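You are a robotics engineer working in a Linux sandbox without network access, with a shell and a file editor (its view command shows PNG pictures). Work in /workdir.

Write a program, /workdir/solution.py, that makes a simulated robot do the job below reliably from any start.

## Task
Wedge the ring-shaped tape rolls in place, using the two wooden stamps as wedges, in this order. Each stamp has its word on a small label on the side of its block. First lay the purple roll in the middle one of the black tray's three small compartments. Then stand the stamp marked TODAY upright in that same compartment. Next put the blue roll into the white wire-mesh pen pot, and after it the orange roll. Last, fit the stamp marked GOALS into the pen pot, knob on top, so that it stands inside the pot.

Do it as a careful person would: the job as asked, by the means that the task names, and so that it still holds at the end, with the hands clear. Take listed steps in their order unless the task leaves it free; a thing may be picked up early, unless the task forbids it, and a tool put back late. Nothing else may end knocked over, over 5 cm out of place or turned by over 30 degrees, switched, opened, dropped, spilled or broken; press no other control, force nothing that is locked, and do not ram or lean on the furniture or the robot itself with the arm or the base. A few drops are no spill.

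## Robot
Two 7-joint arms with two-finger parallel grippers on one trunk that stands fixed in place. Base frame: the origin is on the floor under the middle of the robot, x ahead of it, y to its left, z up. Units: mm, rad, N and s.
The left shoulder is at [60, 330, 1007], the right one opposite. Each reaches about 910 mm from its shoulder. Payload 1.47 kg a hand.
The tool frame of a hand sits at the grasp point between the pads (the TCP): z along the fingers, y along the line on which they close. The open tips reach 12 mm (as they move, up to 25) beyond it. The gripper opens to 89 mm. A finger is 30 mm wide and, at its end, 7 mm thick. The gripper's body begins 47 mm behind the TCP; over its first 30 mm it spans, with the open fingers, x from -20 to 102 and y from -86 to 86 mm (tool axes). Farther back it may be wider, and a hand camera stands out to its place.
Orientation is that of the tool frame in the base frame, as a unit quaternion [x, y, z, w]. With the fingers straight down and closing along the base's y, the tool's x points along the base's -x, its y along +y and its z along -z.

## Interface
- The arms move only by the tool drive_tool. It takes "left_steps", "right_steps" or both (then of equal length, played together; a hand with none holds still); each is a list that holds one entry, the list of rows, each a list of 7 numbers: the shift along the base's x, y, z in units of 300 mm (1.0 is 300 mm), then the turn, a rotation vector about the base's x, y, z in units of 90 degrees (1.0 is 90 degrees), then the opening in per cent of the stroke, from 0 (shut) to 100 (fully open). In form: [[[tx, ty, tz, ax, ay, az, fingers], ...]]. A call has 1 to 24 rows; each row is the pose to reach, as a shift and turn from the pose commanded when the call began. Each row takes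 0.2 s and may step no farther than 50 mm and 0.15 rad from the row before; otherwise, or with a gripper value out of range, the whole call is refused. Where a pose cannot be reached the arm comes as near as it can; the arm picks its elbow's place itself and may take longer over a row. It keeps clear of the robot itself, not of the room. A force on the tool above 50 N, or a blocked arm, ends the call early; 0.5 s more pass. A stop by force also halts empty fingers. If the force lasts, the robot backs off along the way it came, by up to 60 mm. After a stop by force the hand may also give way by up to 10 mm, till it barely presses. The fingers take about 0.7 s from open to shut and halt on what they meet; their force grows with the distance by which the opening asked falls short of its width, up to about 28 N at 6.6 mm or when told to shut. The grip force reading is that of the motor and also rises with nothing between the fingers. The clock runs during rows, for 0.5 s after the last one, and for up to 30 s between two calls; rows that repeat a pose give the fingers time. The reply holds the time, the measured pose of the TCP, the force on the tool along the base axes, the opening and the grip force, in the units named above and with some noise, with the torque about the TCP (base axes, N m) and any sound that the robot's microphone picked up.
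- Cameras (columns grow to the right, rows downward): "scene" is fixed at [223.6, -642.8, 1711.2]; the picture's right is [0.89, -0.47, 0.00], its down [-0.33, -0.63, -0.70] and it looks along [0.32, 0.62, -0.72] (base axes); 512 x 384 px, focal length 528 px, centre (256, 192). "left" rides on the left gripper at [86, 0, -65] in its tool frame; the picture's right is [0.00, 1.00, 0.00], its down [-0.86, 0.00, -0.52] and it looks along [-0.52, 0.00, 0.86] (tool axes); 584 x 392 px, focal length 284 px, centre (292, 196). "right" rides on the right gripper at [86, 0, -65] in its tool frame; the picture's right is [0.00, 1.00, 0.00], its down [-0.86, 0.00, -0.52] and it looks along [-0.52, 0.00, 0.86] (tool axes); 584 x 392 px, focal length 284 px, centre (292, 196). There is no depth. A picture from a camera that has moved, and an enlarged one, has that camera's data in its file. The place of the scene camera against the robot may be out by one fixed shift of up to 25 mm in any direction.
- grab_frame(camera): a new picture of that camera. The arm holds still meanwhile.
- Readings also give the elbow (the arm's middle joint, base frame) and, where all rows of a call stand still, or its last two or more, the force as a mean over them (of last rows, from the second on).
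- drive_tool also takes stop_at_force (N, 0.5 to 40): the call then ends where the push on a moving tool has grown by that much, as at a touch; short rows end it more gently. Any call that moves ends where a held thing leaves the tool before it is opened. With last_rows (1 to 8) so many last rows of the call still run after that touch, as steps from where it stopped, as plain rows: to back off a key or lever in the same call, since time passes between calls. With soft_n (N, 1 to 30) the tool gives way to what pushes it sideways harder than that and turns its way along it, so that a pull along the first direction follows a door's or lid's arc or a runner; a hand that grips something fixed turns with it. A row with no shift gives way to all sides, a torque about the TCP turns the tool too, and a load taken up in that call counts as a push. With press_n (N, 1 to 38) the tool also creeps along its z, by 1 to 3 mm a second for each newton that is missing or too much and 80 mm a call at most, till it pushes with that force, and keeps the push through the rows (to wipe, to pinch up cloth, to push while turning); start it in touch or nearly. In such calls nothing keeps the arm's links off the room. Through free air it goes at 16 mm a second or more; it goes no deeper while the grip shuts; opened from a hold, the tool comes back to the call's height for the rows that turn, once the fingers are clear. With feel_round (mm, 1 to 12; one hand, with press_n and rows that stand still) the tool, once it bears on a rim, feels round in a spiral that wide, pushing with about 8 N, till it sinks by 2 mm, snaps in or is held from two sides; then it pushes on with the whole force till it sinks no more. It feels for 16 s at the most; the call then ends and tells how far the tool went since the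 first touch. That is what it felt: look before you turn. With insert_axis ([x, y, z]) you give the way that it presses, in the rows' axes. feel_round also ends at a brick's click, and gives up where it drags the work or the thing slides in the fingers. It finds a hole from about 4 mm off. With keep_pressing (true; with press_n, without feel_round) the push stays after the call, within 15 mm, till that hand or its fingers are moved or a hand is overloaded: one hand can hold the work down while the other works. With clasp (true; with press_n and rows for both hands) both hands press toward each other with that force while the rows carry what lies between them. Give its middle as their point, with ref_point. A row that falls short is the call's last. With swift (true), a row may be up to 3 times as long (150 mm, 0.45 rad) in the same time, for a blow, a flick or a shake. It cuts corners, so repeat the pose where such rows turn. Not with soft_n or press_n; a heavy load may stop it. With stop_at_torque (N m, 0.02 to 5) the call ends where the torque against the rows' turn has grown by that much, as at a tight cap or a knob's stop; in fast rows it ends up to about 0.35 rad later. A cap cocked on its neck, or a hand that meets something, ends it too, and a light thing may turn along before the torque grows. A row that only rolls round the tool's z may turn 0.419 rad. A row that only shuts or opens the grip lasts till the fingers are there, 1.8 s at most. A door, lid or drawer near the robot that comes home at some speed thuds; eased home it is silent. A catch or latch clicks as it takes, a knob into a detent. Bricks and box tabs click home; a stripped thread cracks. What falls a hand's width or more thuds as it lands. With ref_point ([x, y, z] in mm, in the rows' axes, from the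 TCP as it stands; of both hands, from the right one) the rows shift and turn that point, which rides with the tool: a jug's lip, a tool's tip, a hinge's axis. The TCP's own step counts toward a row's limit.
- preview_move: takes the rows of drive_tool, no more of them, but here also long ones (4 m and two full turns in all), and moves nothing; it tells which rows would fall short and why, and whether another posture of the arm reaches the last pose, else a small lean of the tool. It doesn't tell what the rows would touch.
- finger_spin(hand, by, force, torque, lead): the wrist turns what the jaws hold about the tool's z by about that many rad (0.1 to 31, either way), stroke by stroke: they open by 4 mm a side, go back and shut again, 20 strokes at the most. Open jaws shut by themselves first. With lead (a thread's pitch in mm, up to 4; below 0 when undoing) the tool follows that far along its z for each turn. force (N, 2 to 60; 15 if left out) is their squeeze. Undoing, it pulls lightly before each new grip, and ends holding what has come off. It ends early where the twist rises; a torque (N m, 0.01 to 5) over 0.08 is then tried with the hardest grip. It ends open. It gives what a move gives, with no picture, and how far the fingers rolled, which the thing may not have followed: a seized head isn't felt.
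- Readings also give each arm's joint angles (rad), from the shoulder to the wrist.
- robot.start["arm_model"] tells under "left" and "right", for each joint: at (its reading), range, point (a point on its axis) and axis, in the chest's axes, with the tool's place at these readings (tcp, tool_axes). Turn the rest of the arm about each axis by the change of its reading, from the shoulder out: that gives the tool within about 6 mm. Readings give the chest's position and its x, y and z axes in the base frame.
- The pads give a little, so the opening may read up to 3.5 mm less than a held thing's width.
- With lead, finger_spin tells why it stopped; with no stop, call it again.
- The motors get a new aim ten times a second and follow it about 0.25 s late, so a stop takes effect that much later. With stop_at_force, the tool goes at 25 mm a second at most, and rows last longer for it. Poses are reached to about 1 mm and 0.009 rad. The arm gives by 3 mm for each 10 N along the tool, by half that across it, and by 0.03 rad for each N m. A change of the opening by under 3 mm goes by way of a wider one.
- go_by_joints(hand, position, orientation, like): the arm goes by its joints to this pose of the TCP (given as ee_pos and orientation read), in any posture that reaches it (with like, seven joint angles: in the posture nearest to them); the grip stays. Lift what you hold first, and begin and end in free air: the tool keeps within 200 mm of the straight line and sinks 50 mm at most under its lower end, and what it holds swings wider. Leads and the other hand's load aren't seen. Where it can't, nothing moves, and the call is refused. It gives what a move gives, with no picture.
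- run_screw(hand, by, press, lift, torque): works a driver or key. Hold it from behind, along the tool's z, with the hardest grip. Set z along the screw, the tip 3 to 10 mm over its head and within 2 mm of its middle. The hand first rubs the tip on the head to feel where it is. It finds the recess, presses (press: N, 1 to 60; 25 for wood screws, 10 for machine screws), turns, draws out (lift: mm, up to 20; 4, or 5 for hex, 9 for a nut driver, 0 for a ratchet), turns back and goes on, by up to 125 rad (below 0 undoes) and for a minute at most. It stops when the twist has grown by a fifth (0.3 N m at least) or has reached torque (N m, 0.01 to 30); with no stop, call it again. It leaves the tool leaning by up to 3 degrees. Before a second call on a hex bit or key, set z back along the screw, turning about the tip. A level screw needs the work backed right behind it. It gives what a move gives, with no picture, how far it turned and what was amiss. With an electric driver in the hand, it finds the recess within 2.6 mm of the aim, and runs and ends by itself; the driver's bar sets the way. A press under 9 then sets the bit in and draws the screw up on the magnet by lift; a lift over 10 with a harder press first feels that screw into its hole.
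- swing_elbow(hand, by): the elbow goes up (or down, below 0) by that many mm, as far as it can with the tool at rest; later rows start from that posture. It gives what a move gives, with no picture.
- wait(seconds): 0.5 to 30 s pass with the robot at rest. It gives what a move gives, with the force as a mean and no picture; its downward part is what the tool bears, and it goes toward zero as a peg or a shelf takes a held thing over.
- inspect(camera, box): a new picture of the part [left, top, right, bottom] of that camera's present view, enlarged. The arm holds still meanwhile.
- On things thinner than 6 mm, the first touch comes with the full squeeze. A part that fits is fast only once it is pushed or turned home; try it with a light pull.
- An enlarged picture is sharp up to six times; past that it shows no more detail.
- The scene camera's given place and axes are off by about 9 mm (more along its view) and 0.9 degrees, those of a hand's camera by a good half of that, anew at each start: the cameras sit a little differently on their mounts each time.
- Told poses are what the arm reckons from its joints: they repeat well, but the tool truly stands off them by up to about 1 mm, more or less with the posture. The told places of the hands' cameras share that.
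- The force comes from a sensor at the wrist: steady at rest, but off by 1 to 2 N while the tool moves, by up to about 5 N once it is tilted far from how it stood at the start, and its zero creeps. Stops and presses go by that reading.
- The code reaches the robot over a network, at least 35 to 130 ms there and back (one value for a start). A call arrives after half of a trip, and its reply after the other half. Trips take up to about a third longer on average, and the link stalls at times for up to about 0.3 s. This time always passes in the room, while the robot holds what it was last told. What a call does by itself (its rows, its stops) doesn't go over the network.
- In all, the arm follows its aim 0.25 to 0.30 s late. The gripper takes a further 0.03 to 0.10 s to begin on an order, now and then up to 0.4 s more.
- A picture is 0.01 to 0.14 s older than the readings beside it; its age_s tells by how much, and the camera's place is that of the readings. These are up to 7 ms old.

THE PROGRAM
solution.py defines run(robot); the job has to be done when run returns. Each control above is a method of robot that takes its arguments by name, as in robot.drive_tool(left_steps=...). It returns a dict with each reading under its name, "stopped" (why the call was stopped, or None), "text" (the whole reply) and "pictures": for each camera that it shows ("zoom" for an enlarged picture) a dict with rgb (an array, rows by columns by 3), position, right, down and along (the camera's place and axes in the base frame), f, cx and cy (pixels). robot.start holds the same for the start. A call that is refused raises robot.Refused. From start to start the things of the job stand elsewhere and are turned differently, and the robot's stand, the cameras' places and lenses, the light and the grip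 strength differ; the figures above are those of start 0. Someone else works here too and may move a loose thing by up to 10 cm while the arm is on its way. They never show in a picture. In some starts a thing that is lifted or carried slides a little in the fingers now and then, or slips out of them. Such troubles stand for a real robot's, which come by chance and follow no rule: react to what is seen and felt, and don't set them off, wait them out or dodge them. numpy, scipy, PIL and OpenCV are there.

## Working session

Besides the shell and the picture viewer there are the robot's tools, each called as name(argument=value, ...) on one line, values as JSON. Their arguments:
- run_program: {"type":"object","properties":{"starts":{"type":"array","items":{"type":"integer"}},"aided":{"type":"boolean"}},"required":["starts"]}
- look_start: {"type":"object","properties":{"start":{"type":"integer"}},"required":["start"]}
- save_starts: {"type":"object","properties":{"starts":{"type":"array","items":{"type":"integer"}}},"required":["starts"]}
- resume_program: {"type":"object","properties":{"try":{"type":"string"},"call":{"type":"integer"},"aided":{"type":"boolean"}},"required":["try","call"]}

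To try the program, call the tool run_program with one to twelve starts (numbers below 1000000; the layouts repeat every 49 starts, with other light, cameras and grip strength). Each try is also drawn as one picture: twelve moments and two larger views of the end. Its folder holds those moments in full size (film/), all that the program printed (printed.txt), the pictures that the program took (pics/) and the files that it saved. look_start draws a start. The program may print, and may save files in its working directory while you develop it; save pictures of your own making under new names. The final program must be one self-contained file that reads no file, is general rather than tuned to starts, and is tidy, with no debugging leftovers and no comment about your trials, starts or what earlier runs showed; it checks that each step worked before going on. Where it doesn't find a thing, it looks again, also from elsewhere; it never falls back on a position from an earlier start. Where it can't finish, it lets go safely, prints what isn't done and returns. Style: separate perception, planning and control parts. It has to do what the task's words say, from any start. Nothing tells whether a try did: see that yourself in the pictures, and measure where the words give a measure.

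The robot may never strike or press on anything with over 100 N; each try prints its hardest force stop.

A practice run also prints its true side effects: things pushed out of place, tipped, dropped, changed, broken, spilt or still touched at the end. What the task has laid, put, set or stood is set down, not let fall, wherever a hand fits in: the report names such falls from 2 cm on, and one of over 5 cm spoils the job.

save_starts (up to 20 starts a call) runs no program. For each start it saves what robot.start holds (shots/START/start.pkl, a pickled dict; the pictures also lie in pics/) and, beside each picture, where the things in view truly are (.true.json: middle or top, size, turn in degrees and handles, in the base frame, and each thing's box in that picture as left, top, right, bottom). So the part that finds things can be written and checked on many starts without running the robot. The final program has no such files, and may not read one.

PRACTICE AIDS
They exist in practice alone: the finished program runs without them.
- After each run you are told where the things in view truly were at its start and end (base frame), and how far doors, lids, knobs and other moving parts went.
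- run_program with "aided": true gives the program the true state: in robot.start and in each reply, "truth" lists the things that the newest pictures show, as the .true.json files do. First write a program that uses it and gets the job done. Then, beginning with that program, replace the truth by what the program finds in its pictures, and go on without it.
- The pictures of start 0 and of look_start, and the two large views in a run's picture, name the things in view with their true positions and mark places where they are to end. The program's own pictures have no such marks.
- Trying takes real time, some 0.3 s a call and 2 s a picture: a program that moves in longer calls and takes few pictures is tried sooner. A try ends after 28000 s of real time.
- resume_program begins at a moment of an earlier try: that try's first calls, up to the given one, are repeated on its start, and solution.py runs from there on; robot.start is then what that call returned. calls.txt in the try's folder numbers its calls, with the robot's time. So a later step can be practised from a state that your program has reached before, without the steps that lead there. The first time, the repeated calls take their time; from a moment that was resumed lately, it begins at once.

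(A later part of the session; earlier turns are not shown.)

```bash
cd /workdir && cat dev/p6_control.py
```

```text
# ======================================================================================
# Control: one arm
# ======================================================================================

class Trouble(Exception):
    """Something went otherwise than planned; a new look and a new plan may mend it."""


class Hopeless(Exception):
    """The job can't be finished."""


class Arm:
    """One arm with its gripper, its camera and what it holds."""

    def __init__(self, robot, hand):
        self.robot, self.hand = robot, hand
        self.model = ArmModel(robot.start, hand)
        self.order = FULL_OPENING                    # the opening last asked for
        self.held, self.load = None, None            # name of the held thing; the thing in the tool frame
        self.parked = False
        self.note(robot.start)
        self.camera = Camera(robot.start["pictures"][hand], self.pose)

    def note(self, reply):
        axes = Rotation.from_quat(reply[self.hand + "_orientation"]).as_matrix()
        self.pose = pose(reply[self.hand + "_ee_pos"], axes)
        self.opening, self.angles = float(reply[self.hand + "_grip_width"]), np.array(reply[self.hand + "_joint angles"])
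        if self.held and self.is_empty():
            raise Trouble(f"the {self.held} thing slipped out")
        return reply

    def is_empty(self):
        return self.opening < 5.0

    def is_flipped(self):
        """Whether the arm has drifted into another kind of posture than the plans reckon with."""
        return self.angles[5] < -0.1 or abs(self.angles[4]) > 2.6 or abs(self.angles[0]) > 2.4

    def carried(self):
        return [self.held] if self.held else []

    def points(self):
        """Points on the hand and its load, in the tool frame."""
        return np.vstack([hand_points(self.opening)] + (self.load.solids() if self.held else []))

    def grips(self, shape):
        return -4.0 < self.opening - shape.width < 3.0

    def is_at(self, target, slack=2.5):
        twist = twist_between(self.pose, target)
        return np.linalg.norm(twist[:3]) + 60.0 * np.linalg.norm(twist[3:]) < slack

    def look(self):
        picture = self.robot.grab_frame(camera=self.hand)["pictures"][self.hand]
        return View(picture, self.camera, self.pose, self.opening)

    def look_closely(self, pixel, zoom):
        half = self.camera.size / zoom / 2
        middle = np.clip(pixel, half, self.camera.size - half)
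        box = [int(round(value)) for value in (*(middle - half), *(middle + half))]
        picture = self.robot.inspect(camera=self.hand, box=box)["pictures"]["zoom"]
        return View(picture, self.camera, self.pose, self.opening)

    def rows_through(self, waypoints, stride):
        """Poses along the waypoints, from the present one on, each within one row of the last."""
        rows = [self.pose]
        for waypoint in waypoints:
            start, twist = rows[-1], twist_between(rows[-1], waypoint)
            count = max(np.linalg.norm(twist[:3]) / stride, np.linalg.norm(twist[3:]) / 0.12)
            if count > 0.02 or waypoint is waypoints[-1]:
                count = max(int(np.ceil(count)), 1)
                rows += [moved(start, twist * (index + 1) / count) for index in range(count)]
        return rows[1:]

    def drive(self, poses, **options):
        twists = [twist_between(self.pose, row) / np.repeat([300.0, np.pi / 2], 3) for row in poses]
        rows = [[*map(float, twist), min(100.0, 100.0 * self.order / FULL_OPENING)] for twist in twists]
        self.parked = False
        return self.note(self.robot.drive_tool(**{self.hand + "_steps": [rows]}, **options))

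    def follow(self, waypoints, stride=40.0, **options):
        """Move through the waypoints; tell whether the last one was reached without a stop."""
        rows = self.rows_through(list(waypoints), stride)
        for first in range(0, len(rows), 23):
            part = rows[first:first + 23]
            if self.drive(part, **options)["stopped"] or not self.is_at(part[-1], 5.0):
                return False
        return True

    def feel_toward(self, target, stride=4.0):
        """Move slowly to a pose; tell whether it was reached without meeting anything."""
        for _ in range(4):
            before = self.pose
            if self.follow([target], stride, stop_at_force=3.0):
                return True
            if self.is_at(before, 2.0):
                break
        return False

    def jump(self, target, angles=None):
        """Go to a pose through free air, by default into the posture that the plans reckon with."""
        angles = self.model.solve(target[None])[0][0] if angles is None else angles
        quaternion = Rotation.from_matrix(target[:3, :3]).as_quat()
        self.parked = False
        try:
            self.note(self.robot.go_by_joints(hand=self.hand, position=target[:3, 3].tolist(),
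                                              orientation=quaternion.tolist(), like=angles.tolist()))
        except self.robot.Refused:
            return False
        return self.is_at(target, 8.0)

    def straighten_wrist(self):
        angles = self.angles * [1, 1, 1, 1, 1, 0, 1]
        tool = self.model.forward(angles[None])[0][0]
        return tool[2, 3] > self.pose[2, 3] - 50.0 and self.jump(pose(tool[:, 3], tool[:, :3]), angles)

    def set_opening(self, opening):
        self.order = opening
        self.drive([self.pose] * 2)

    def mirrored(self, position, yaw, lean):
        """A pose that is given for the left hand, for this hand."""
        side = 1.0 if self.hand == "left" else -1.0
        return pose(np.multiply(position, (1.0, side, 1.0)), hand_axes(side * yaw, lean))


# ======================================================================================
# Control: looking, taking and setting down
# ======================================================================================

# Position, yaw and lean of the left hand; the right hand's are their mirror images.
PARKING = ((270, 470, 1080), 30, 0)
SURVEYS = ((((450, 450, 1040), 0, 30), ((700, 400, 1080), 0, 40), ((700, 60, 1080), -20, 40),
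            ((470, 60, 1040), -20, 30), ((500, 100, 1040), -100, 5), ((520, 330, 1040), 90, 5)),
           (((330, 520, 1040), 40, 25), ((600, 560, 1060), 20, 35), ((640, 230, 1060), -10, 45),
            ((380, 200, 1040), -20, 25)))


class Worker:
    """The skills of the robot.  One arm works at a time, while the other is parked."""

    def __init__(self, robot):
        self.arms = [Arm(robot, hand) for hand in HANDS]
        self.scene = Scene()

    def park(self, arm):
        """Take an arm out of the way, and into its usual posture."""
        if not arm.parked:
            place = arm.mirrored(*PARKING)
            if self.scene.desk and arm.pose[2, 3] < 1030.0:
                arm.follow(plan_route(self.scene, arm, place, headroom=60.0))
            if arm.is_flipped() or not arm.is_at(place, 8.0):
                if not arm.jump(place) and arm.straighten_wrist():
                    arm.jump(place)
            arm.parked = True

    def travel(self, arm, target, wary_of=()):
        """Bring an arm to a pose over everything on the desk; where it is held up, it tries a higher way."""
        for other in self.arms:
            if other is not arm:
                self.park(other)
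        if arm.is_flipped() and not arm.held:
            self.park(arm)
        for headroom in (24.0, 60.0, 110.0):
            if arm.follow(plan_route(self.scene, arm, target, wary_of, headroom)):
                return
            if arm.is_flipped() or not arm.held:
                self.park(arm)
        raise Trouble("the arm does not get there")

    def survey(self, stations):
        views = []
        for arm in self.arms:
            self.park(arm)
        for arm in self.arms[::-1]:
            for station in stations:
                arm.jump(arm.mirrored(*station))
                views.append(arm.look())
            self.park(arm)
        return views

    def explore(self):
        """Find everything, from more places if need be."""
        views = []
        for stations in SURVEYS:
            views += self.survey(stations)
            self.scene.take_in(views)
            if not self.scene.missing():
                return
        raise Hopeless("not found: " + ", ".join(self.scene.missing()))

    def look(self, arm):
        """A view from where the arm is; it also tells how a held thing now lies in the fingers."""
        view = arm.look()
        if arm.held:
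            thing = self.scene.things[arm.held]
            thing.pose = fit_held(Thing(thing.kind, view.tool @ arm.load.pose), view)
            arm.load.pose = inverse(view.tool) @ thing.pose
            for solid in thing.solids():
                view.hide(solid)
        return view

    def viewpoint(self, point, directions, ranges, ignoring=()):
        """The cost, arm and tool pose of the best view of a point; an arm that holds something keeps the work."""
        options = []
        for arm in [arm for arm in self.arms if arm.held] or self.arms:
            cost, tool = plan_viewpoint(self.scene, arm, point, directions, ranges, ignoring)
            options.append((cost + 0.5 * arm.parked, arm, tool))
        return min(options, key=lambda option: option[0])

    def view_from(self, point, directions, ranges, ignoring=()):
        """A list with a view of the point from one of these directions, empty if none is in reach."""
        cost, arm, tool = self.viewpoint(point, directions, ranges, ignoring)
        if not np.isfinite(cost):
            return []
        self.travel(arm, tool)
        return [self.look(arm)]

    def recover(self, name, places=()):
        """Find a thing that is not where it was thought to be: near by at first, then all over the desk."""
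        views = []
        for place in [self.scene.things[name].middle, *places]:
            place = np.array([*place[:2], self.scene.desk.height])
            for azimuth in (180.0, 60.0, -60.0):
                directions = sight_lines(azimuth + np.array([0, -40, 40, -90, 90]), (68, 80, 55))
                views += self.view_from(place, directions, (280.0, 240.0), list(self.scene.things))
            if self.scene.search(name, views[-3:], square_around(place, 180.0), PLAIN):
                return
        for stations in () if any(arm.held for arm in self.arms) else SURVEYS:
            views += self.survey(stations)
            if self.scene.search(name, views, DESK_AREA, PLAIN):
                return
        if not self.scene.search(name, views, DESK_AREA, SEEN):
            raise Hopeless(f"lost sight of the {name} thing")

    def read_stamps(self):
        """Settle which stamp is which by reading a label."""
        for elevations in ((45, 35, 55), (30, 62)):
            sides = list(itertools.product(sorted(self.scene.unread), (-1, 1)))
            while sides:
                options = [(*self.label_viewpoint(name, side, elevations), name, side) for name, side in sides]
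                cost, arm, tool, name, side = min(options, key=lambda option: option[0])
                sides.remove((name, side))
                if not np.isfinite(cost):
                    break
                self.travel(arm, tool)
                view = self.look(arm)
                if not self.scene.track(name, [view]):
                    self.recover(name)
                    raise Trouble("a stamp was not in its place")
                frame = label_frame(self.scene.things[name], side)
                if (view.eye - frame[:3, 3]) @ frame[:3, 1] < 0:
                    word = read_label(arm.look_closely(view.project(frame[:3, 3]), 5.0), frame)
                    if word:
                        return self.scene.name_stamp(name, word)
        if not self.scene.stamps_told_apart:
            raise Trouble("no label could be read")

    def label_viewpoint(self, name, side, elevations):
        frame = label_frame(self.scene.things[name], side)
        directions = sight_lines(heading(-frame[:, 1]) + np.array([0, -22, 22, -44, 44]), elevations)
        return self.viewpoint(frame[:3, 3], directions, (200.0, 280.0), [name])

    def take(self, arm, name, tool):
        """Grip a thing at this tool pose, following it if it turns out to lie a little elsewhere."""
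        thing = self.scene.things[name]
        planned, lift = thing.pose, UP * approach_lift(thing)
        arm.order = thing.shape.width + APPROACH_PLAY
        self.travel(arm, shifted(tool, lift))
        for _ in range(3):
            before = thing.middle
            if not self.scene.track(name, [self.look(arm)]):
                self.recover(name)
                raise Trouble(f"the {name} thing was not in its place")
            if distance(thing.pose, planned) > 8.0:
                raise Trouble(f"the {name} thing was moved")
            tool = shifted(tool, thing.middle - before)
            if arm.is_at(shifted(tool, lift)):
                break
            arm.follow([shifted(tool, lift)], 10.0)
        if arm.feel_toward(tool, 5.0):
            arm.set_opening(0.0)
        if arm.order > 0.0 or not arm.grips(thing.shape):
            arm.set_opening(thing.shape.width + APPROACH_PLAY)
            arm.follow([shifted(tool, lift)], 10.0)
            raise Trouble(f"the grip on the {name} thing failed")
        arm.held, arm.load = name, Thing(thing.kind, inverse(arm.pose) @ upright_in(thing, arm.pose))
        arm.load.pose[1, 3] -= arm.load.middle[1]
        arm.follow([shifted(tool, UP * 24.0)], 8.0)
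        self.look(arm)

    def line_up(self, arm, goal):
        """Hold the thing just above its goal, as checked by eye; return its target pose there."""
        choice, looked, seen_from_aside = None, False, False
        for _ in range(8):
            grasp = inverse(arm.load.pose)
            (costs,), targets = placing_costs(self.scene, arm, arm.held, goal, grasp[None])
            if not np.isfinite(costs).any():
                return None
            if choice is None or costs[choice] > costs.min() + 1.5:
                choice = costs.argmin()
            entry = goal.entry(targets[choice]) @ grasp
            if looked and arm.is_at(entry, 4.0):
                return targets[choice]
            if arm.is_at(entry, 10.0):
                arm.follow([entry], 5.0)
            else:
                self.travel(arm, entry, [goal.container])
            view = self.look(arm)
            looked = not goal.container or self.scene.track(goal.container, [view]) or seen_from_aside
            if not looked:
                self.recover(goal.container)
                seen_from_aside = True
        return None

    def lower(self, arm, goal, target):
        """Lower the held thing to its target; tell whether it got there."""
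        tool, entry = target @ inverse(arm.load.pose), arm.pose
        arrived = all(arm.feel_toward(stage, 3.0) for stage in plan_way_in(arm, goal, target))
        if arrived and not goal.by_touch:
            arrived = arm.feel_toward(tool, 3.0)
        elif arrived:
            if arm.feel_toward(shifted(tool, UP * 4.0)):
                shove = goal.shove(target)
                if shove.any() and arm.feel_toward(shifted(tool, UP * 2.0), 2.0):
                    arm.feel_toward(shifted(tool, UP * 2.0 + shove), 2.0)
                arm.feel_toward(shifted(tool, [*(arm.pose - tool)[:2, 3], -3.5]), 1.2)
            arrived = arm.pose[2, 3] - tool[2, 3] < goal.leeway
        if not arrived:
            arm.follow([shifted(arm.pose, UP * (entry[2, 3] - arm.pose[2, 3]))], 8.0)
        return arrived

    def let_go(self, arm):
        """Open the fingers a little and rise clear of the thing."""
        thing = self.scene.things[arm.held]
        thing.pose, arm.held = arm.pose @ arm.load.pose, None
        arm.set_opening(max(arm.opening, thing.shape.width) + RELEASE_PLAY)
        arm.follow(arm.model.within_reach(shifted(arm.pose, UP * 50.0)[None]), 6.0)
        arm.order = FULL_OPENING

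    def set_down(self, arm, goal):
        """Bring the held thing to its goal and let go; tell whether that was done."""
        for _ in range(3):
            target = self.line_up(arm, goal)
            if target is None:
                break
            if self.lower(arm, goal, target):
                self.let_go(arm)
                return True
        return False

    def put_aside(self, arm):
        """Set the held thing down on a free spot of the desk or, failing that, on whatever lies below it."""
        for spot in free_spots(self.scene, [arm], arm.held, 3):
            for rest in [spot] + toppled_rests(arm.load.shape, spot):
                if self.set_down(arm, OnDesk(self.scene, arm.load.kind, rest)):
                    return
        arm.feel_toward(shifted(arm.pose, UP * (self.scene.desk.height - arm.pose[2, 3])))
        self.let_go(arm)

    def free_hands(self):
        """Set down whatever is still held, and find whatever has slipped out."""
        for arm in self.arms:
            if arm.held and arm.is_empty():
                name, arm.held, arm.order = arm.held, None, FULL_OPENING
                thing = self.scene.things[name]
                last_seen, thing.pose = thing.middle, pose((*arm.pose[:2, 3], self.scene.desk.height))
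                self.recover(name, [last_seen])
            elif arm.held:
                self.put_aside(arm)


def upright_in(thing, tool):
    """Of the poses that a thing can be said to have, one whose top is turned to the hand."""
    guises = thing.guises()
    return guises[np.argmin(guises[:, :3, 2] @ tool[:3, 2] - 1e-3 * guises[:, :3, 0] @ tool[:3, 0])]


# ======================================================================================
# Control: the job
# ======================================================================================

STEPS = (("purple", RollInCell, "lay the purple roll in the tray's middle small compartment"),
         ("TODAY", StampInCell, "stand the TODAY stamp in that compartment"),
         ("blue", RollInPot, "put the blue roll into the pen pot"),
         ("orange", RollInPot, "put the orange roll into the pen pot"),
         ("GOALS", StampInPot, "fit the GOALS stamp into the pen pot"))


class Job(Worker):
    """The steps of the job, each checked by eye and tried again where it failed."""

    def __init__(self, robot):
        super().__init__(robot)
        self.undone = [text for _, _, text in STEPS]

    def work(self):
        self.explore()
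        for name, kind_of_goal, text in STEPS:
            self.do_step(name, kind_of_goal(self.scene))
            self.undone.remove(text)

    def do_step(self, name, goal):
        reason = ""
        for _ in range(16):
            try:
                self.free_hands()
                if not goal.is_met(self.scene.things[name]):
                    self.transfer(name, goal)
                if goal.is_met(self.scene.things[name]):
                    return self.scene.contents[goal.container].append(name)
            except Trouble as trouble:
                reason = str(trouble)
        raise Hopeless(reason)

    def transfer(self, name, goal):
        """Take a thing to its goal or one stage nearer, and see where it has ended."""
        if name in self.scene.unread and tilt(self.scene.things[name].pose) < 10.0:
            self.read_stamps()
        plan = plan_transfer(self.scene, self.arms, name, goal)
        if plan.arm is None:
            raise Hopeless(f"the {name} thing or its place is out of reach")
        self.take(plan.arm, name, plan.tool)
        if not self.set_down(plan.arm, plan.goal):
            raise Trouble(f"the {name} thing did not go into its place")
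        self.inspect(name, plan.goal)

    def inspect(self, name, goal):
        """See where a thing that was let go has come to rest."""
        thing, container = self.scene.things[name], goal.container
        floor = goal.frame()[2, 3] + (goal.pile() if isinstance(goal, RollInPot) else 0.0)
        thing.pose[2, 3] = floor if isinstance(thing.shape, Roll) else thing.pose[2, 3]
        views = []
        for azimuth in (180.0, 0.0):
            directions = sight_lines(azimuth + np.array([0, -60, 60, -120, 120]), (84, 76, 66, 55))
            views += self.view_from(thing.middle, directions, (260.0, 210.0), [name, container])
            if container and not self.scene.track(container, views):
                continue
            if self.scene.track(name, views, LOOSE):
                thing.pose = self.scene.settled(thing).pose
                return
        self.recover(name)

    def finish(self):
        """Leave nothing in the fingers, and the hands clear of everything."""
        for arm in self.arms:
            try:
                self.free_hands()
                self.park(arm)
            except (Trouble, Hopeless) as trouble:
                print("The", arm.hand, "hand is not clear:", trouble)


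def run(robot):
    job = Job(robot)
    try:
        job.work()
    except (Hopeless, Trouble, robot.Refused) as reason:
        print("Stopped:", reason)
    job.finish()
    for text in job.undone:
        print("Not done:", text)
```

```bash
cd /workdir && cat dev/z_debug.py dev/data.py tmp/w7.py tmp/w6.py tmp/t13.py tmp/sumlog.py
```

```text
# ---------------------------------------------------------------- dev harness
import pickle as _pk, time as _tm, traceback as _tb
np.set_printoptions(precision=1, suppress=True, linewidth=200)
_D = dict(t=0.0, depth=0, views=[], job=None, truth=None, n=0)
SPY = None
DROPS = 0.0
_f = open('log.txt', 'w')
def _log(*a):
    _f.write('%6.1f c%-3d %s%s\n' % (_D['t'], _D['n'], '  ' * _D['depth'], ' '.join(str(x) for x in a))); _f.flush()
def _ps(T):
    if T is None: return 'None'
    if T[2, 2] < -0.2:
        return '[%.1f %.1f %.1f y%.0f l%.0f r%.0f]' % (*T[:3, 3], heading([-T[1, 1], T[0, 1]]), np.degrees(np.arctan2(T[2, 0], -T[2, 2])), np.degrees(np.arcsin(T[2, 1])))
    return '[%.1f %.1f %.1f y%.1f t%.1f]' % (*T[:3, 3], heading(T[:, 0]), tilt(T))
def _s(x):
    if isinstance(x, np.ndarray): return _ps(x) if x.shape == (4, 4) else str(x) if x.size < 8 else 'arr%s' % (x.shape,)
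    if isinstance(x, Arm): return x.hand
    if isinstance(x, Goal): return type(x).__name__
    if isinstance(x, Transfer): return 'T(%.1f %s %s %s)' % (x.cost, x.arm and x.arm.hand, _ps(x.tool), _s(x.goal))
    if isinstance(x, Thing): return x.kind + _ps(x.pose)
    if isinstance(x, (list, tuple)): return '(' + ','.join(_s(y) for y in x[:3]) + (',..%d' % len(x) if len(x) > 3 else '') + ')'
    if isinstance(x, (View, Scene)): return type(x).__name__[0]
    if isinstance(x, (float, np.floating)): return '%.2f' % x
    return str(x)[:30]
def _wrap(owner, name, enter=True, after=None):
    fn = getattr(owner, name) if owner else globals()[name]
    def w(*a, **k):
        args = ' '.join(_s(x) for x in (a[1:] if owner in (Worker, Job, Scene) else a))
        if enter: _log('>', name, args)
        if name == 'do_step': _D['step'] = args
        if name == 'lower' and 'StampInPot' in args: _D['spy'] = SPY
        _D['depth'] += 1; c = _tm.process_time()
        try: r = fn(*a, **k)
        except (Trouble, Hopeless) as e:
            if not getattr(e, 'told', 0): _log('!!', type(e).__name__, e); e.told = 1
            raise
        finally: _D['depth'] -= 1
        c = _tm.process_time() - c
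        if not enter or r is not None: _log('<' if enter else '=', name, '' if enter else args, '->', _s(r), after(r, *a) if after else '', 'cpu %.1f' % c if c > 1 and not enter else '')
        return r
    setattr(owner, name, w) if owner else globals().__setitem__(name, w)
def _truths():
    out = []
    for t in _D['truth'] or ():
        n = t['name']
        if n == 'washi tape roll' and 'centre' in t: out.append(('roll', np.array(t['centre'], float), t))
        elif n == 'rubber stamp' and 'centre' in t: out.append(('stamp', np.array(t['centre'], float), t))
        elif n == 'pen pot' and 'centre' in t: out.append(('pot', np.array(t['centre'], float), t))
        elif n == 'tray' and 'top' in t: out.append(('tray', np.array(t['top'], float), t))
    return out
def _err(thing):
    kind = 'roll' if isinstance(thing.shape, Roll) else thing.kind
    p = apply(thing.pose, Tray.CELL if kind == 'tray' else UP * 39 if kind == 'stamp' else thing.shape.middle)
    c = [(np.linalg.norm(p - q), p - q, t) for k, q, t in _truths() if k == kind]
    if not c: return ''
    _, d, t = min(c, key=lambda e: e[0])
    return 'ERR %s' % d + (' yaw %.1f' % wrapped(heading(thing.pose[:, 0]) - t['yaw'], 180.) if kind in ('tray', 'stamp') else '')
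class _Robot:
    def __init__(s, r): s._r = r; s.start = r.start; s.Refused = r.Refused
    def __getattr__(s, n):
        def call(**k):
            try: o = getattr(s._r, n)(**k)
            except s.Refused as e: _log('REFUSED', n, str(e)[:200]); raise
            finally: _D['n'] += 1
            _D['t'] = o.get('time_s') or _D['t']
            if o.get('pictures'): _D['pic'] = list(o['pictures'].values())[0]; _D['truth'] = o.get('truth')
            if n in ('drive_tool', 'go_by_joints'):
                h = k.get('hand') or ('left' if 'left_steps' in k else 'right')
                T = pose(o[h + '_ee_pos'], Rotation.from_quat(o[h + '_orientation']).as_matrix())
                odd = [l for l in o['text'].split('\n') if any(w in l.lower() for w in ('sound', 'short', 'thud', 'left the'))]
                _log('.', n[:5], h[0], len(k[h + '_steps'][0]) if n == 'drive_tool' else '', 'f' if 'stop_at_force' in k else '', _ps(T), 'w', o[h + '_grip_width'], 'F', o[h + '_wrist_force'], 'q', ' '.join('%.1f' % a for a in o[h + '_joint angles']), 'STOP ' + str(o['stopped'])[:90] if o['stopped'] else '', str(odd)[:200] if odd else '')
                if _D.get('spy') and _D['spy'] in _D['step']:
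                    _D['truth'] = s._r.grab_frame(camera='scene').get('truth')
                    P = [t for t in _truths() if t[0] == 'pot']
                    if P: _log('   SPY', [(k, q.tolist(), t['yaw']) for k, q, t in _truths() if np.linalg.norm(q - P[0][1]) < 120])
            return o
        return call
_vi = View.__init__
def _view_init(self, picture, camera, tool, opening):
    _vi(self, picture, camera, tool, opening)
    j = _D['job']; arm = [a for a in j.arms if a.camera is camera][0]; self.no = len(_D['views'])
    pic = {k: v for k, v in picture.items() if k != 'rgb'}; pic['png'] = cv2.imencode('.png', np.asarray(picture['rgb']))[1]
    _D['views'].append(dict(pic=pic, hand=arm.hand, tool=tool, opening=opening, seat=camera.seat, mount=camera.mount, cast=camera.cast.copy(), held=arm.held,
                            load=arm.load.pose.copy() if arm.held else None, things={n: t.pose.copy() for n, t in j.scene.things.items()}, truth=_D['truth'], call=_D['n']))
    _log('VIEW', self.no)
View.__init__ = _view_init
for _n in ('explore', 'recover', 'read_stamps', 'take', 'line_up', 'lower', 'let_go', 'put_aside'): _wrap(Worker, _n)
for _n in ('do_step', 'inspect', 'finish'): _wrap(Job, _n)
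_wrap(Scene, 'take_in', False, lambda r, S, v: ''.join('\n            %s %s' % (n, _ps(t.pose)) for n, t in S.things.items()))
_wrap(Scene, 'track', False, lambda r, S, n, v, *a: _ps(S.things[n].pose) + ' s%.2f ' % edge_support(S.things[n].shape, S.things[n].pose, v) + _err(S.things[n]))
_wrap(Scene, 'search', False, lambda r, S, n, v, *a: _ps(S.things[n].pose) + ' s%.2f ' % refit(S.things[n], v, UNMOVED)[1] + _err(S.things[n]))
_wrap(None, 'plan_transfer', False)
_wrap(None, 'fit_held', False, lambda r, t, v: '' if r is None else 's%.2f d%s %s' % (edge_support(t.shape, r, [v]), np.r_[(apply(r, t.shape.middle) - t.middle) @ v.tool[:3, :3], np.degrees(turn_between(t.pose, r) @ v.tool[:3, :3])], _err(Thing(t.kind, r))))
_wrap(None, 'read_label', False, lambda r, v, f: str(np.array([100 * cv2.matchTemplate(label_picture(v, f), word_picture(w), cv2.TM_CCOEFF_NORMED).max() for w in WORDS])))
_tr = Worker.travel
def _travel(self, arm, target, wary_of=()):
    rng = _D.setdefault('rng', np.random.default_rng(int(abs(self.scene.things['tray'].pose[0, 3]) * 1000)))
    if DROPS and arm.held and arm.held not in _D.setdefault('dropped', set()) and wary_of:
        _D['dropped'].add(arm.held)
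        if rng.random() < DROPS:
            for other in self.arms:
                if other is not arm: self.park(other)
            route = plan_route(self.scene, arm, target, wary_of); k = int(rng.uniform(0.2, 0.85) * len(route))
            T = shifted(route[k], UP * 20); T = moved(T, np.r_[0, 0, 0, T[:3, 1] * rng.uniform(-0.9, 0.9) + T[:3, 0] * rng.uniform(-0.5, 0.5)])
            arm.follow(list(route[:k]) + [T]); _log('DROP', arm.held, _ps(arm.pose @ arm.load.pose))
            name, arm.held = arm.held, None
            arm.set_opening(70.0); arm.follow([shifted(arm.pose, UP * 50)]); arm.set_opening(0.0); arm.held = name
            raise Trouble('test drop')
    return _tr(self, arm, target, wary_of)
Worker.travel = _travel
_ji = Job.__init__
def _job_init(self, robot): _D['job'] = self; _ji(self, robot)
Job.__init__ = _job_init
_run = run
def run(robot):
    try: _run(_Robot(robot))
    except Exception: _log(_tb.format_exc()); print(_tb.format_exc()[-600:])
    j = _D['job']
    _log('END', j.undone, ''.join('\n            %s %s' % (n, _ps(t.pose)) for n, t in j.scene.things.items()), 'cpu', _tm.process_time())
    _pk.dump(dict(views=_D['views'], desk=j.scene.desk and {k: v for k, v in j.scene.desk.__dict__.items() if k != 'grid'}), open('views.pkl', 'wb'))
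import pickle,glob,sys,time,os
sys.path.insert(0,'/workdir/tmp')
import truth as _t, sheet as _s
sheet=_s.sheet; pic_of=_s.pic_of; truth=_t.truth
def load_parts(g,parts=None):
    src=''.join(open(p).read() for p in sorted(glob.glob('/workdir/dev/p[0-9]*.py')))
    open('/workdir/tmp/_all.py','w').write(src)
    exec(compile(src,'/workdir/tmp/_all.py','exec'),g)
load_parts(globals())
SV=[0,3,4,6,11,13,25,28,31,35,36,39]
def tool_of(o,h): return pose(o[h+'_ee_pos'],Rotation.from_quat(o[h+'_orientation']).as_matrix())
def survey_views(s,calib=False):
    S=pickle.load(open(f'/workdir/runs/007_start{s}/shots.pkl','rb')); st=S['start']
    C={h:Camera(st['pictures'][h],tool_of(st,h)) for h in HANDS}
    V={h:[View(S[f'{h}{i}']['pictures'][h],C[h],tool_of(S[f'{h}{i}pose'],h),88.9) for i in range(6)] for h in HANDS}
    return V,_t.truth(s)
class Dummy:
    def __init__(s,start): s.start=start
def show(ims,names=None,cols=3,W=584,H=392): sheet(ims,names or ['']*len(ims),'/workdir/tmp/v.png',cols,W,H)
def unlog(c): return np.clip(np.exp(c)-12,0,255).astype(np.uint8)
np.set_printoptions(precision=2,suppress=True,linewidth=170)
def true_things(T):
    c=T['cell']; R=yawed(c['yaw']); L=[Thing('tray',pose(np.array(c['top'])-R@Tray.CELL,R))]
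    for n in('purple','blue','orange','pot'): L.append(Thing(n,pose([*T[n]['centre'][:2],750])))
    for t in T['stamps']: L.append(Thing('stamp',pose([*t['centre'][:2],750],yawed(t['yaw']))))
    return L
def draw(view,models,k=1,crop=None,gamma=0.7):
    im=(255*(np.clip(view.colour-12,0,255)/255.)**gamma).astype(np.uint8); im=cv2.resize(im,None,fx=k,fy=k,interpolation=cv2.INTER_CUBIC)
    for shape,fr in models:
        r=shape.edges(apply(inverse(fr),view.eye)); p=view.project(apply(fr,r[:,:3])); ok=view.unblocked(p)
        for q,o in zip(p,ok):
            if abs(q).max()<3000: cv2.circle(im,tuple(np.round(((q+0.5)*k-0.5)*16).astype(int).tolist()),12,(0,255,0) if o or isinstance(shape,Fingers) else (255,0,0),-1,cv2.LINE_AA,4)
    if crop is not None:
        c=view.project(crop[0])*k; w,h=crop[1:]; x=int(np.clip(c[0]-w/2,0,max(0,im.shape[1]-w))); y=int(np.clip(c[1]-h/2,0,max(0,im.shape[0]-h))); im=im[y:y+h,x:x+w]
    return im
def run_views(run):
    p=glob.glob(f'/workdir/runs/{run}/views.pkl')[0]; D=pickle.load(open(p,'rb')); return D['views']
def view_of(v):
    cam=Camera.__new__(Camera); cam.seat,cam.mount,cam.cast=v['seat'],v['mount'],v['cast']; cam.size=np.array([584,392])
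    pic=dict(v['pic']); pic['rgb']=cv2.imdecode(pic['png'],1); return View(pic,cam,v['tool'],v['opening'])
def kind_of(n): return Scene.KINDS[n]
import sys,re; sys.path.insert(0,'/workdir/dev')
from data import *
# show the views before each search of a name, with the pose that resulted
def searches(run):
    out=[]; last=-1
    for l in open(f'/workdir/runs/{run}/log.txt'):
        m=re.search(r'VIEW (\d+)',l)
        if m: last=int(m.group(1))
        m=re.search(r'= search (\w+) .*?\(\[(.*?)\],\[(.*?)\]\).*-> (\w+)',l)
        if m: out.append((m.group(1),last,np.array(m.group(2).split(),float),np.array(m.group(3).split(),float),m.group(4)))
    return out
if __name__=='__main__':
  ims=[];names=[]
  for run in sys.argv[1:]:
    V=run_views(run)
    for name,k,lo,hi,ok in searches(run):
        if name not in WORDS: continue
        W=[view_of(v) for v in V[k-2:k+1]]
        T=[t for v in V[k-2:k+1] for t in v['truth'] if t['name']=='rubber stamp']
        c=np.array(min(T,key=lambda t:np.linalg.norm(np.array(t['centre'][:2])-(lo+hi)/2))['centre'])
        F=find_tumbled('stamp',W,(lo,hi),749.5,lambda t:True)
        print(run,k,ok,c,[(f.middle.round(),round(tilt(f.pose)),round(edge_support(f.shape,f.pose,W),2)) for f in F])
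        ims+=[draw(w,[(f.shape,f.pose) for f in F],2,(c,300,260)) for w in W]; names+=[f'{run[4:]} {k}']*3
  show(ims,names,6,300,260)
import sys; sys.path.insert(0,'/workdir/dev'); sys.path.insert(0,'/workdir/tmp')
from data import *
from t13 import make_scene, lean
rng=np.random.default_rng(1)
for s in map(int,sys.argv[1:]):
  for trial in range(3):
    S=make_scene(s); R=Dummy(pickle.load(open(f'shots/{s}/start.pkl','rb'))); arms=[Arm(R,h) for h in HANDS]; out=[]; t0=time.time()
    for a in arms: a.pose=a.mirrored(*PARKING)
    name='GOALS'; th=S.things[name]; S.contents['pot']=['blue','orange']; goal=StampInPot(S)
    while True:
        tray=trial==2
        p=apply(S.things['tray'].pose,[rng.uniform(-100,100),rng.choice([4,80]),4]) if tray else np.array([rng.uniform(400,750),rng.uniform(-500,300),750])
        th.pose=pose(p,yawed(rng.uniform(0,360)))@th.shape.lying
        if S.clearance(np.vstack(th.solids())+[0,0,1.5],[name]).min()>0.5 and S.desk.inland[S.desk.grid.index(p)]>40 and S.desk.clearance(p[None]+[0,0,2])[0]>40: break
    out.append(f'{p[:2].round()} H{heading(th.pose[:,2]):.0f}'+' tray'*tray)
    for k in range(4):
        p=plan_transfer(S,arms,name,goal)
        if p.arm is None: out.append('FAIL'); break
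        a=p.arm; g=inverse(upright_in(th,p.tool))@p.tool
        a.pose=shifted(p.tool,UP*25); a.held=name; a.load=Thing(th.kind,inverse(g)); a.opening=th.shape.width
        (c,),tg=placing_costs(S,a,name,p.goal,g[None]); tg=tg[c.argmin()]; c=c.min()
        r=plan_route(S,a,p.goal.entry(tg)@g,[p.goal.container]); q,e=a.model.solve(r)
        out.append(f"{a.hand[0]} {lean(p.tool):.0f}>{lean(tg@g):.0f} t{tilt(tg):.0f} c{p.cost:.1f} bad{np.isinf(e).sum()}/{len(r)}")
        a.pose=a.mirrored(*PARKING); a.held=None; th.pose=tg
        if p.goal is goal: break
    print(s,' | '.join(out),'%.0fs'%(time.time()-t0),flush=True)
import sys; sys.path.insert(0,'/workdir/dev')
from data import *
def make_scene(s):
    S=Scene(); L=true_things(truth(s)); S.desk=Desk.__new__(Desk)
    if s in SV: S.desk.__dict__.update(pickle.load(open(f'tmp/scene{s}.pkl','rb'))[0])
    g=S.desk.grid=Grid(*DESK_AREA,5.); S.desk.height=750.
    if s not in SV:
        top=(g.points(0)[...,0]>min(t.middle[0] for t in L)-35)&(abs(g.points(0)[...,1])<650); S.desk.inland=5*ndimage.distance_transform_edt(top); S.desk.widened=[np.zeros(g.shape)]*6
    S.things=dict(zip(['tray','purple','blue','orange','pot','TODAY','GOALS'],L)); return S
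def lean(t): return np.degrees(np.arccos(-t[2,2]))
if __name__=='__main__':
  for s in map(int,sys.argv[1:]):
    S=make_scene(s); R=Dummy(pickle.load(open(f'shots/{s}/start.pkl','rb'))); arms=[Arm(R,h) for h in HANDS]; out=[]; t0=time.time()
    for a in arms: a.pose=a.mirrored(*PARKING)
    for name,G,_ in STEPS:
        goal=G(S)
        for k in range(3):
            p=plan_transfer(S,arms,name,goal)
            if p.arm is None: out.append(name[:3]+' FAIL'); break
            th=S.things[name]; g=inverse(upright_in(th,p.tool))@p.tool
            (c,),tg=placing_costs(S,p.arm,name,p.goal,g[None]); tg=tg[c.argmin()]; c=c.min()
            out.append(f"{name[:3]} {p.arm.hand[0]}{lean(p.tool):.0f} c{p.cost:.1f}"+(' relay' if p.goal is not goal else ' o%.0f'%abs(apply(inverse(goal.frame()),tg[:3,3])[0]) if name=='purple' else ' d%.0f'%(goal.rim()-tg[2,3]) if name in('blue',) else ''))
            th.pose=tg
            if isinstance(p.goal,RollInPot): th.pose[2,3]=750+goal.pile()
            if p.goal is goal: break
        S.contents[goal.container].append(name)
    print(s,' | '.join(out),'%.0fs'%(time.time()-t0),flush=True)
import sys,re,glob
import numpy as np
for d in sorted(sum((glob.glob(f'/workdir/runs/{a}*') for a in sys.argv[1:]),[])):
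    print('==',d[14:]); n=0
    for l in open(d+'/log.txt'):
        l=l.rstrip(); s=re.sub(r'\s+',' ',l); show=False
        if '!!' in l or 'recover' in l or 'put_aside' in l or 'REFUSED' in l or 'Error' in l or '-> False' in l: show=True
        if 'STOP' in l and 'as much as was asked' not in l: show=True
        m=re.search(r'ERR \[(.*?)\]( yaw (\S+))?',l)
        if m and (np.linalg.norm(np.array(m.group(1).split(),float)[:2])>2.2 or m.group(3) and abs(float(m.group(3)))>2): show=True
        m=re.search(r' s(0\.\d\d)',l)
        if m and float(m.group(1))<0.55: show=True
        m=re.search(r' d\[(.*?)\]',l)
        if m and np.abs(np.array(m.group(1).split(),float)).max()>2.0: show=True
        if 'fit_held' in l: s=re.sub(r'\[.*?\] V -> ',' ',s,count=1)
        if 'read_label' in l: s=re.sub(r' V \[.*?\]','',s,count=1)
        if show:
            n+=1
            if n<=14: print('  ',s[:170])
    if n>14: print('   ...',n)
```

```bash
cd /workdir && time python3 tmp/w7.py 018_start12 018_start16 018_start6; grep -h "DROP\|search\|!!\|plan_transfer\|REFUSED\|END" runs/018_start12/log.txt runs/018_start16/log.txt | cut -c1-190
```

```text
018_start12 23 True [660.  63. 780.] [(array([641.,  70., 769.]), 146, 0.55)]
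018_start16 31 False [ 668. -199.  772.] [(array([ 651., -190.,  767.]), 128, 0.48), (array([ 888., -274.,  788.]), 156, 0.28)]
018_start16 34 True [ 668. -199.  772.] [(array([ 651., -192.,  768.]), 108, 0.72)]
018_start6 36 False [ 663. -335.  772.] []
018_start6 39 True [ 558. -449.  789.] [(array([ 668., -353.,  767.]), 116, 0.28)]
018_start6 43 True [ 558. -449.  789.] [(array([ 558., -449.,  810.]), 0, 0.77), (array([ 670., -354.,  764.]), 108, 0.73)]
018_start6 47 False [ 663. -335.  772.] [(array([ 921., -559.,  835.]), 100, 0.36)]
018_start6 64 False [ 725. -348.  765.] [(array([ 558., -449.,  811.]), 0, 0.8), (array([ 729., -370.,  764.]), 133, 0.47)]
018_start6 67 True [ 725. -348.  765.] [(array([ 558., -449.,  811.]), 0, 0.79), (array([ 729., -370.,  763.]), 119, 0.57)]
  44.2 c28    = plan_transfer S (left,right) purple RollInCell -> T(6.2 right [655.7 -284.7 789.4 y-45 l20 r0] RollInCell)  cpu 2.2
  99.4 c48    = plan_transfer S (left,right) TODAY StampInCell -> T(1.5 left [415.4 -140.8 815.6 y-18 l20 r-0] StampInCell)  cpu 1.5
 136.7 c61      DROP TODAY [714.8 10.7 825.3 y69.1 t11.3]
 140.9 c64      !! Trouble test drop
 167.2 c74      = search TODAY (V,V,V) ([ 543.2 -171. ],[903.2 189. ]) 0.55 -> True [673.5 59.9 819.4 y-118 l6 r33] s0.55 ERR [-7.2  3.4  7. ] yaw -1.1 cpu 2.2
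 167.2 c74    = plan_transfer S (left,right) TODAY StampInCell -> T(inf None None StampInCell)  cpu 7.3
 167.2 c74    !! Hopeless the TODAY thing or its place is out of reach
 185.2 c76  END ['stand the TODAY stamp in that compartment', 'put the blue roll into the pen pot', 'put the orange roll into the pen pot', 'fit the GOALS stamp into the pen pot'] 
  42.9 c28    = plan_transfer S (left,right) purple RollInCell -> T(5.9 right [659.6 -294.9 789.7 y-30 l20 r-0] RollInCell)  cpu 2.1
  77.6 c35      DROP purple [726.3 -165.7 823.3 y-10.3 t22.1]
  81.7 c38      !! Trouble test drop
  88.4 c44      = search purple (V,V,V) ([ 556.9 -340.2],[916.9  19.8]) 0.55 -> True [716.3 -120.2 753.7 y116.3 t0.0] s0.85 ERR [-0.7 -0.2 -0.3] cpu 1.5
  88.4 c44    = plan_transfer S (left,right) purple RollInCell -> T(8.8 right [714.4 -119.0 793.7 y-34 l20 r0] RollInCell)  
 129.4 c70    = plan_transfer S (left,right) TODAY StampInCell -> T(1.4 right [724.9 -369.6 815.6 y34 l28 r-0] StampInCell)  
 142.2 c77      DROP TODAY [744.8 -257.5 840.2 y140.2 t38.5]
 146.2 c80      !! Trouble test drop
 153.8 c86      = search TODAY (V,V,V) ([ 584.2 -404.7],[944.2 -44.7]) 0.55 -> False [764.2 -224.7 749.7 y0.0 t0.0] s0.00 ERR [ 96.2 -25.7  16.7] yaw 27.0 cpu 3.2
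 163.3 c92      = search TODAY (V,V,V) ([ 548.5 -548.4],[ 908.5 -188.4]) 0.55 -> True [702.1 -219.0 787.0 y152 l72 r0] s0.72 ERR [ 1.5 -2.5  2.6] yaw -0.4 cpu 3.2
 163.3 c92    = plan_transfer S (left,right) TODAY StampInCell -> T(inf None None StampInCell)  cpu 10.4
 163.3 c92    !! Hopeless the TODAY thing or its place is out of reach
 181.3 c93  END ['stand the TODAY stamp in that compartment', 'put the blue roll into the pen pot', 'put the orange roll into the pen pot', 'fit the GOALS stamp into the pen pot'] 
real	0m27.559s
user	0m26.952s
sys	0m0.695s
```

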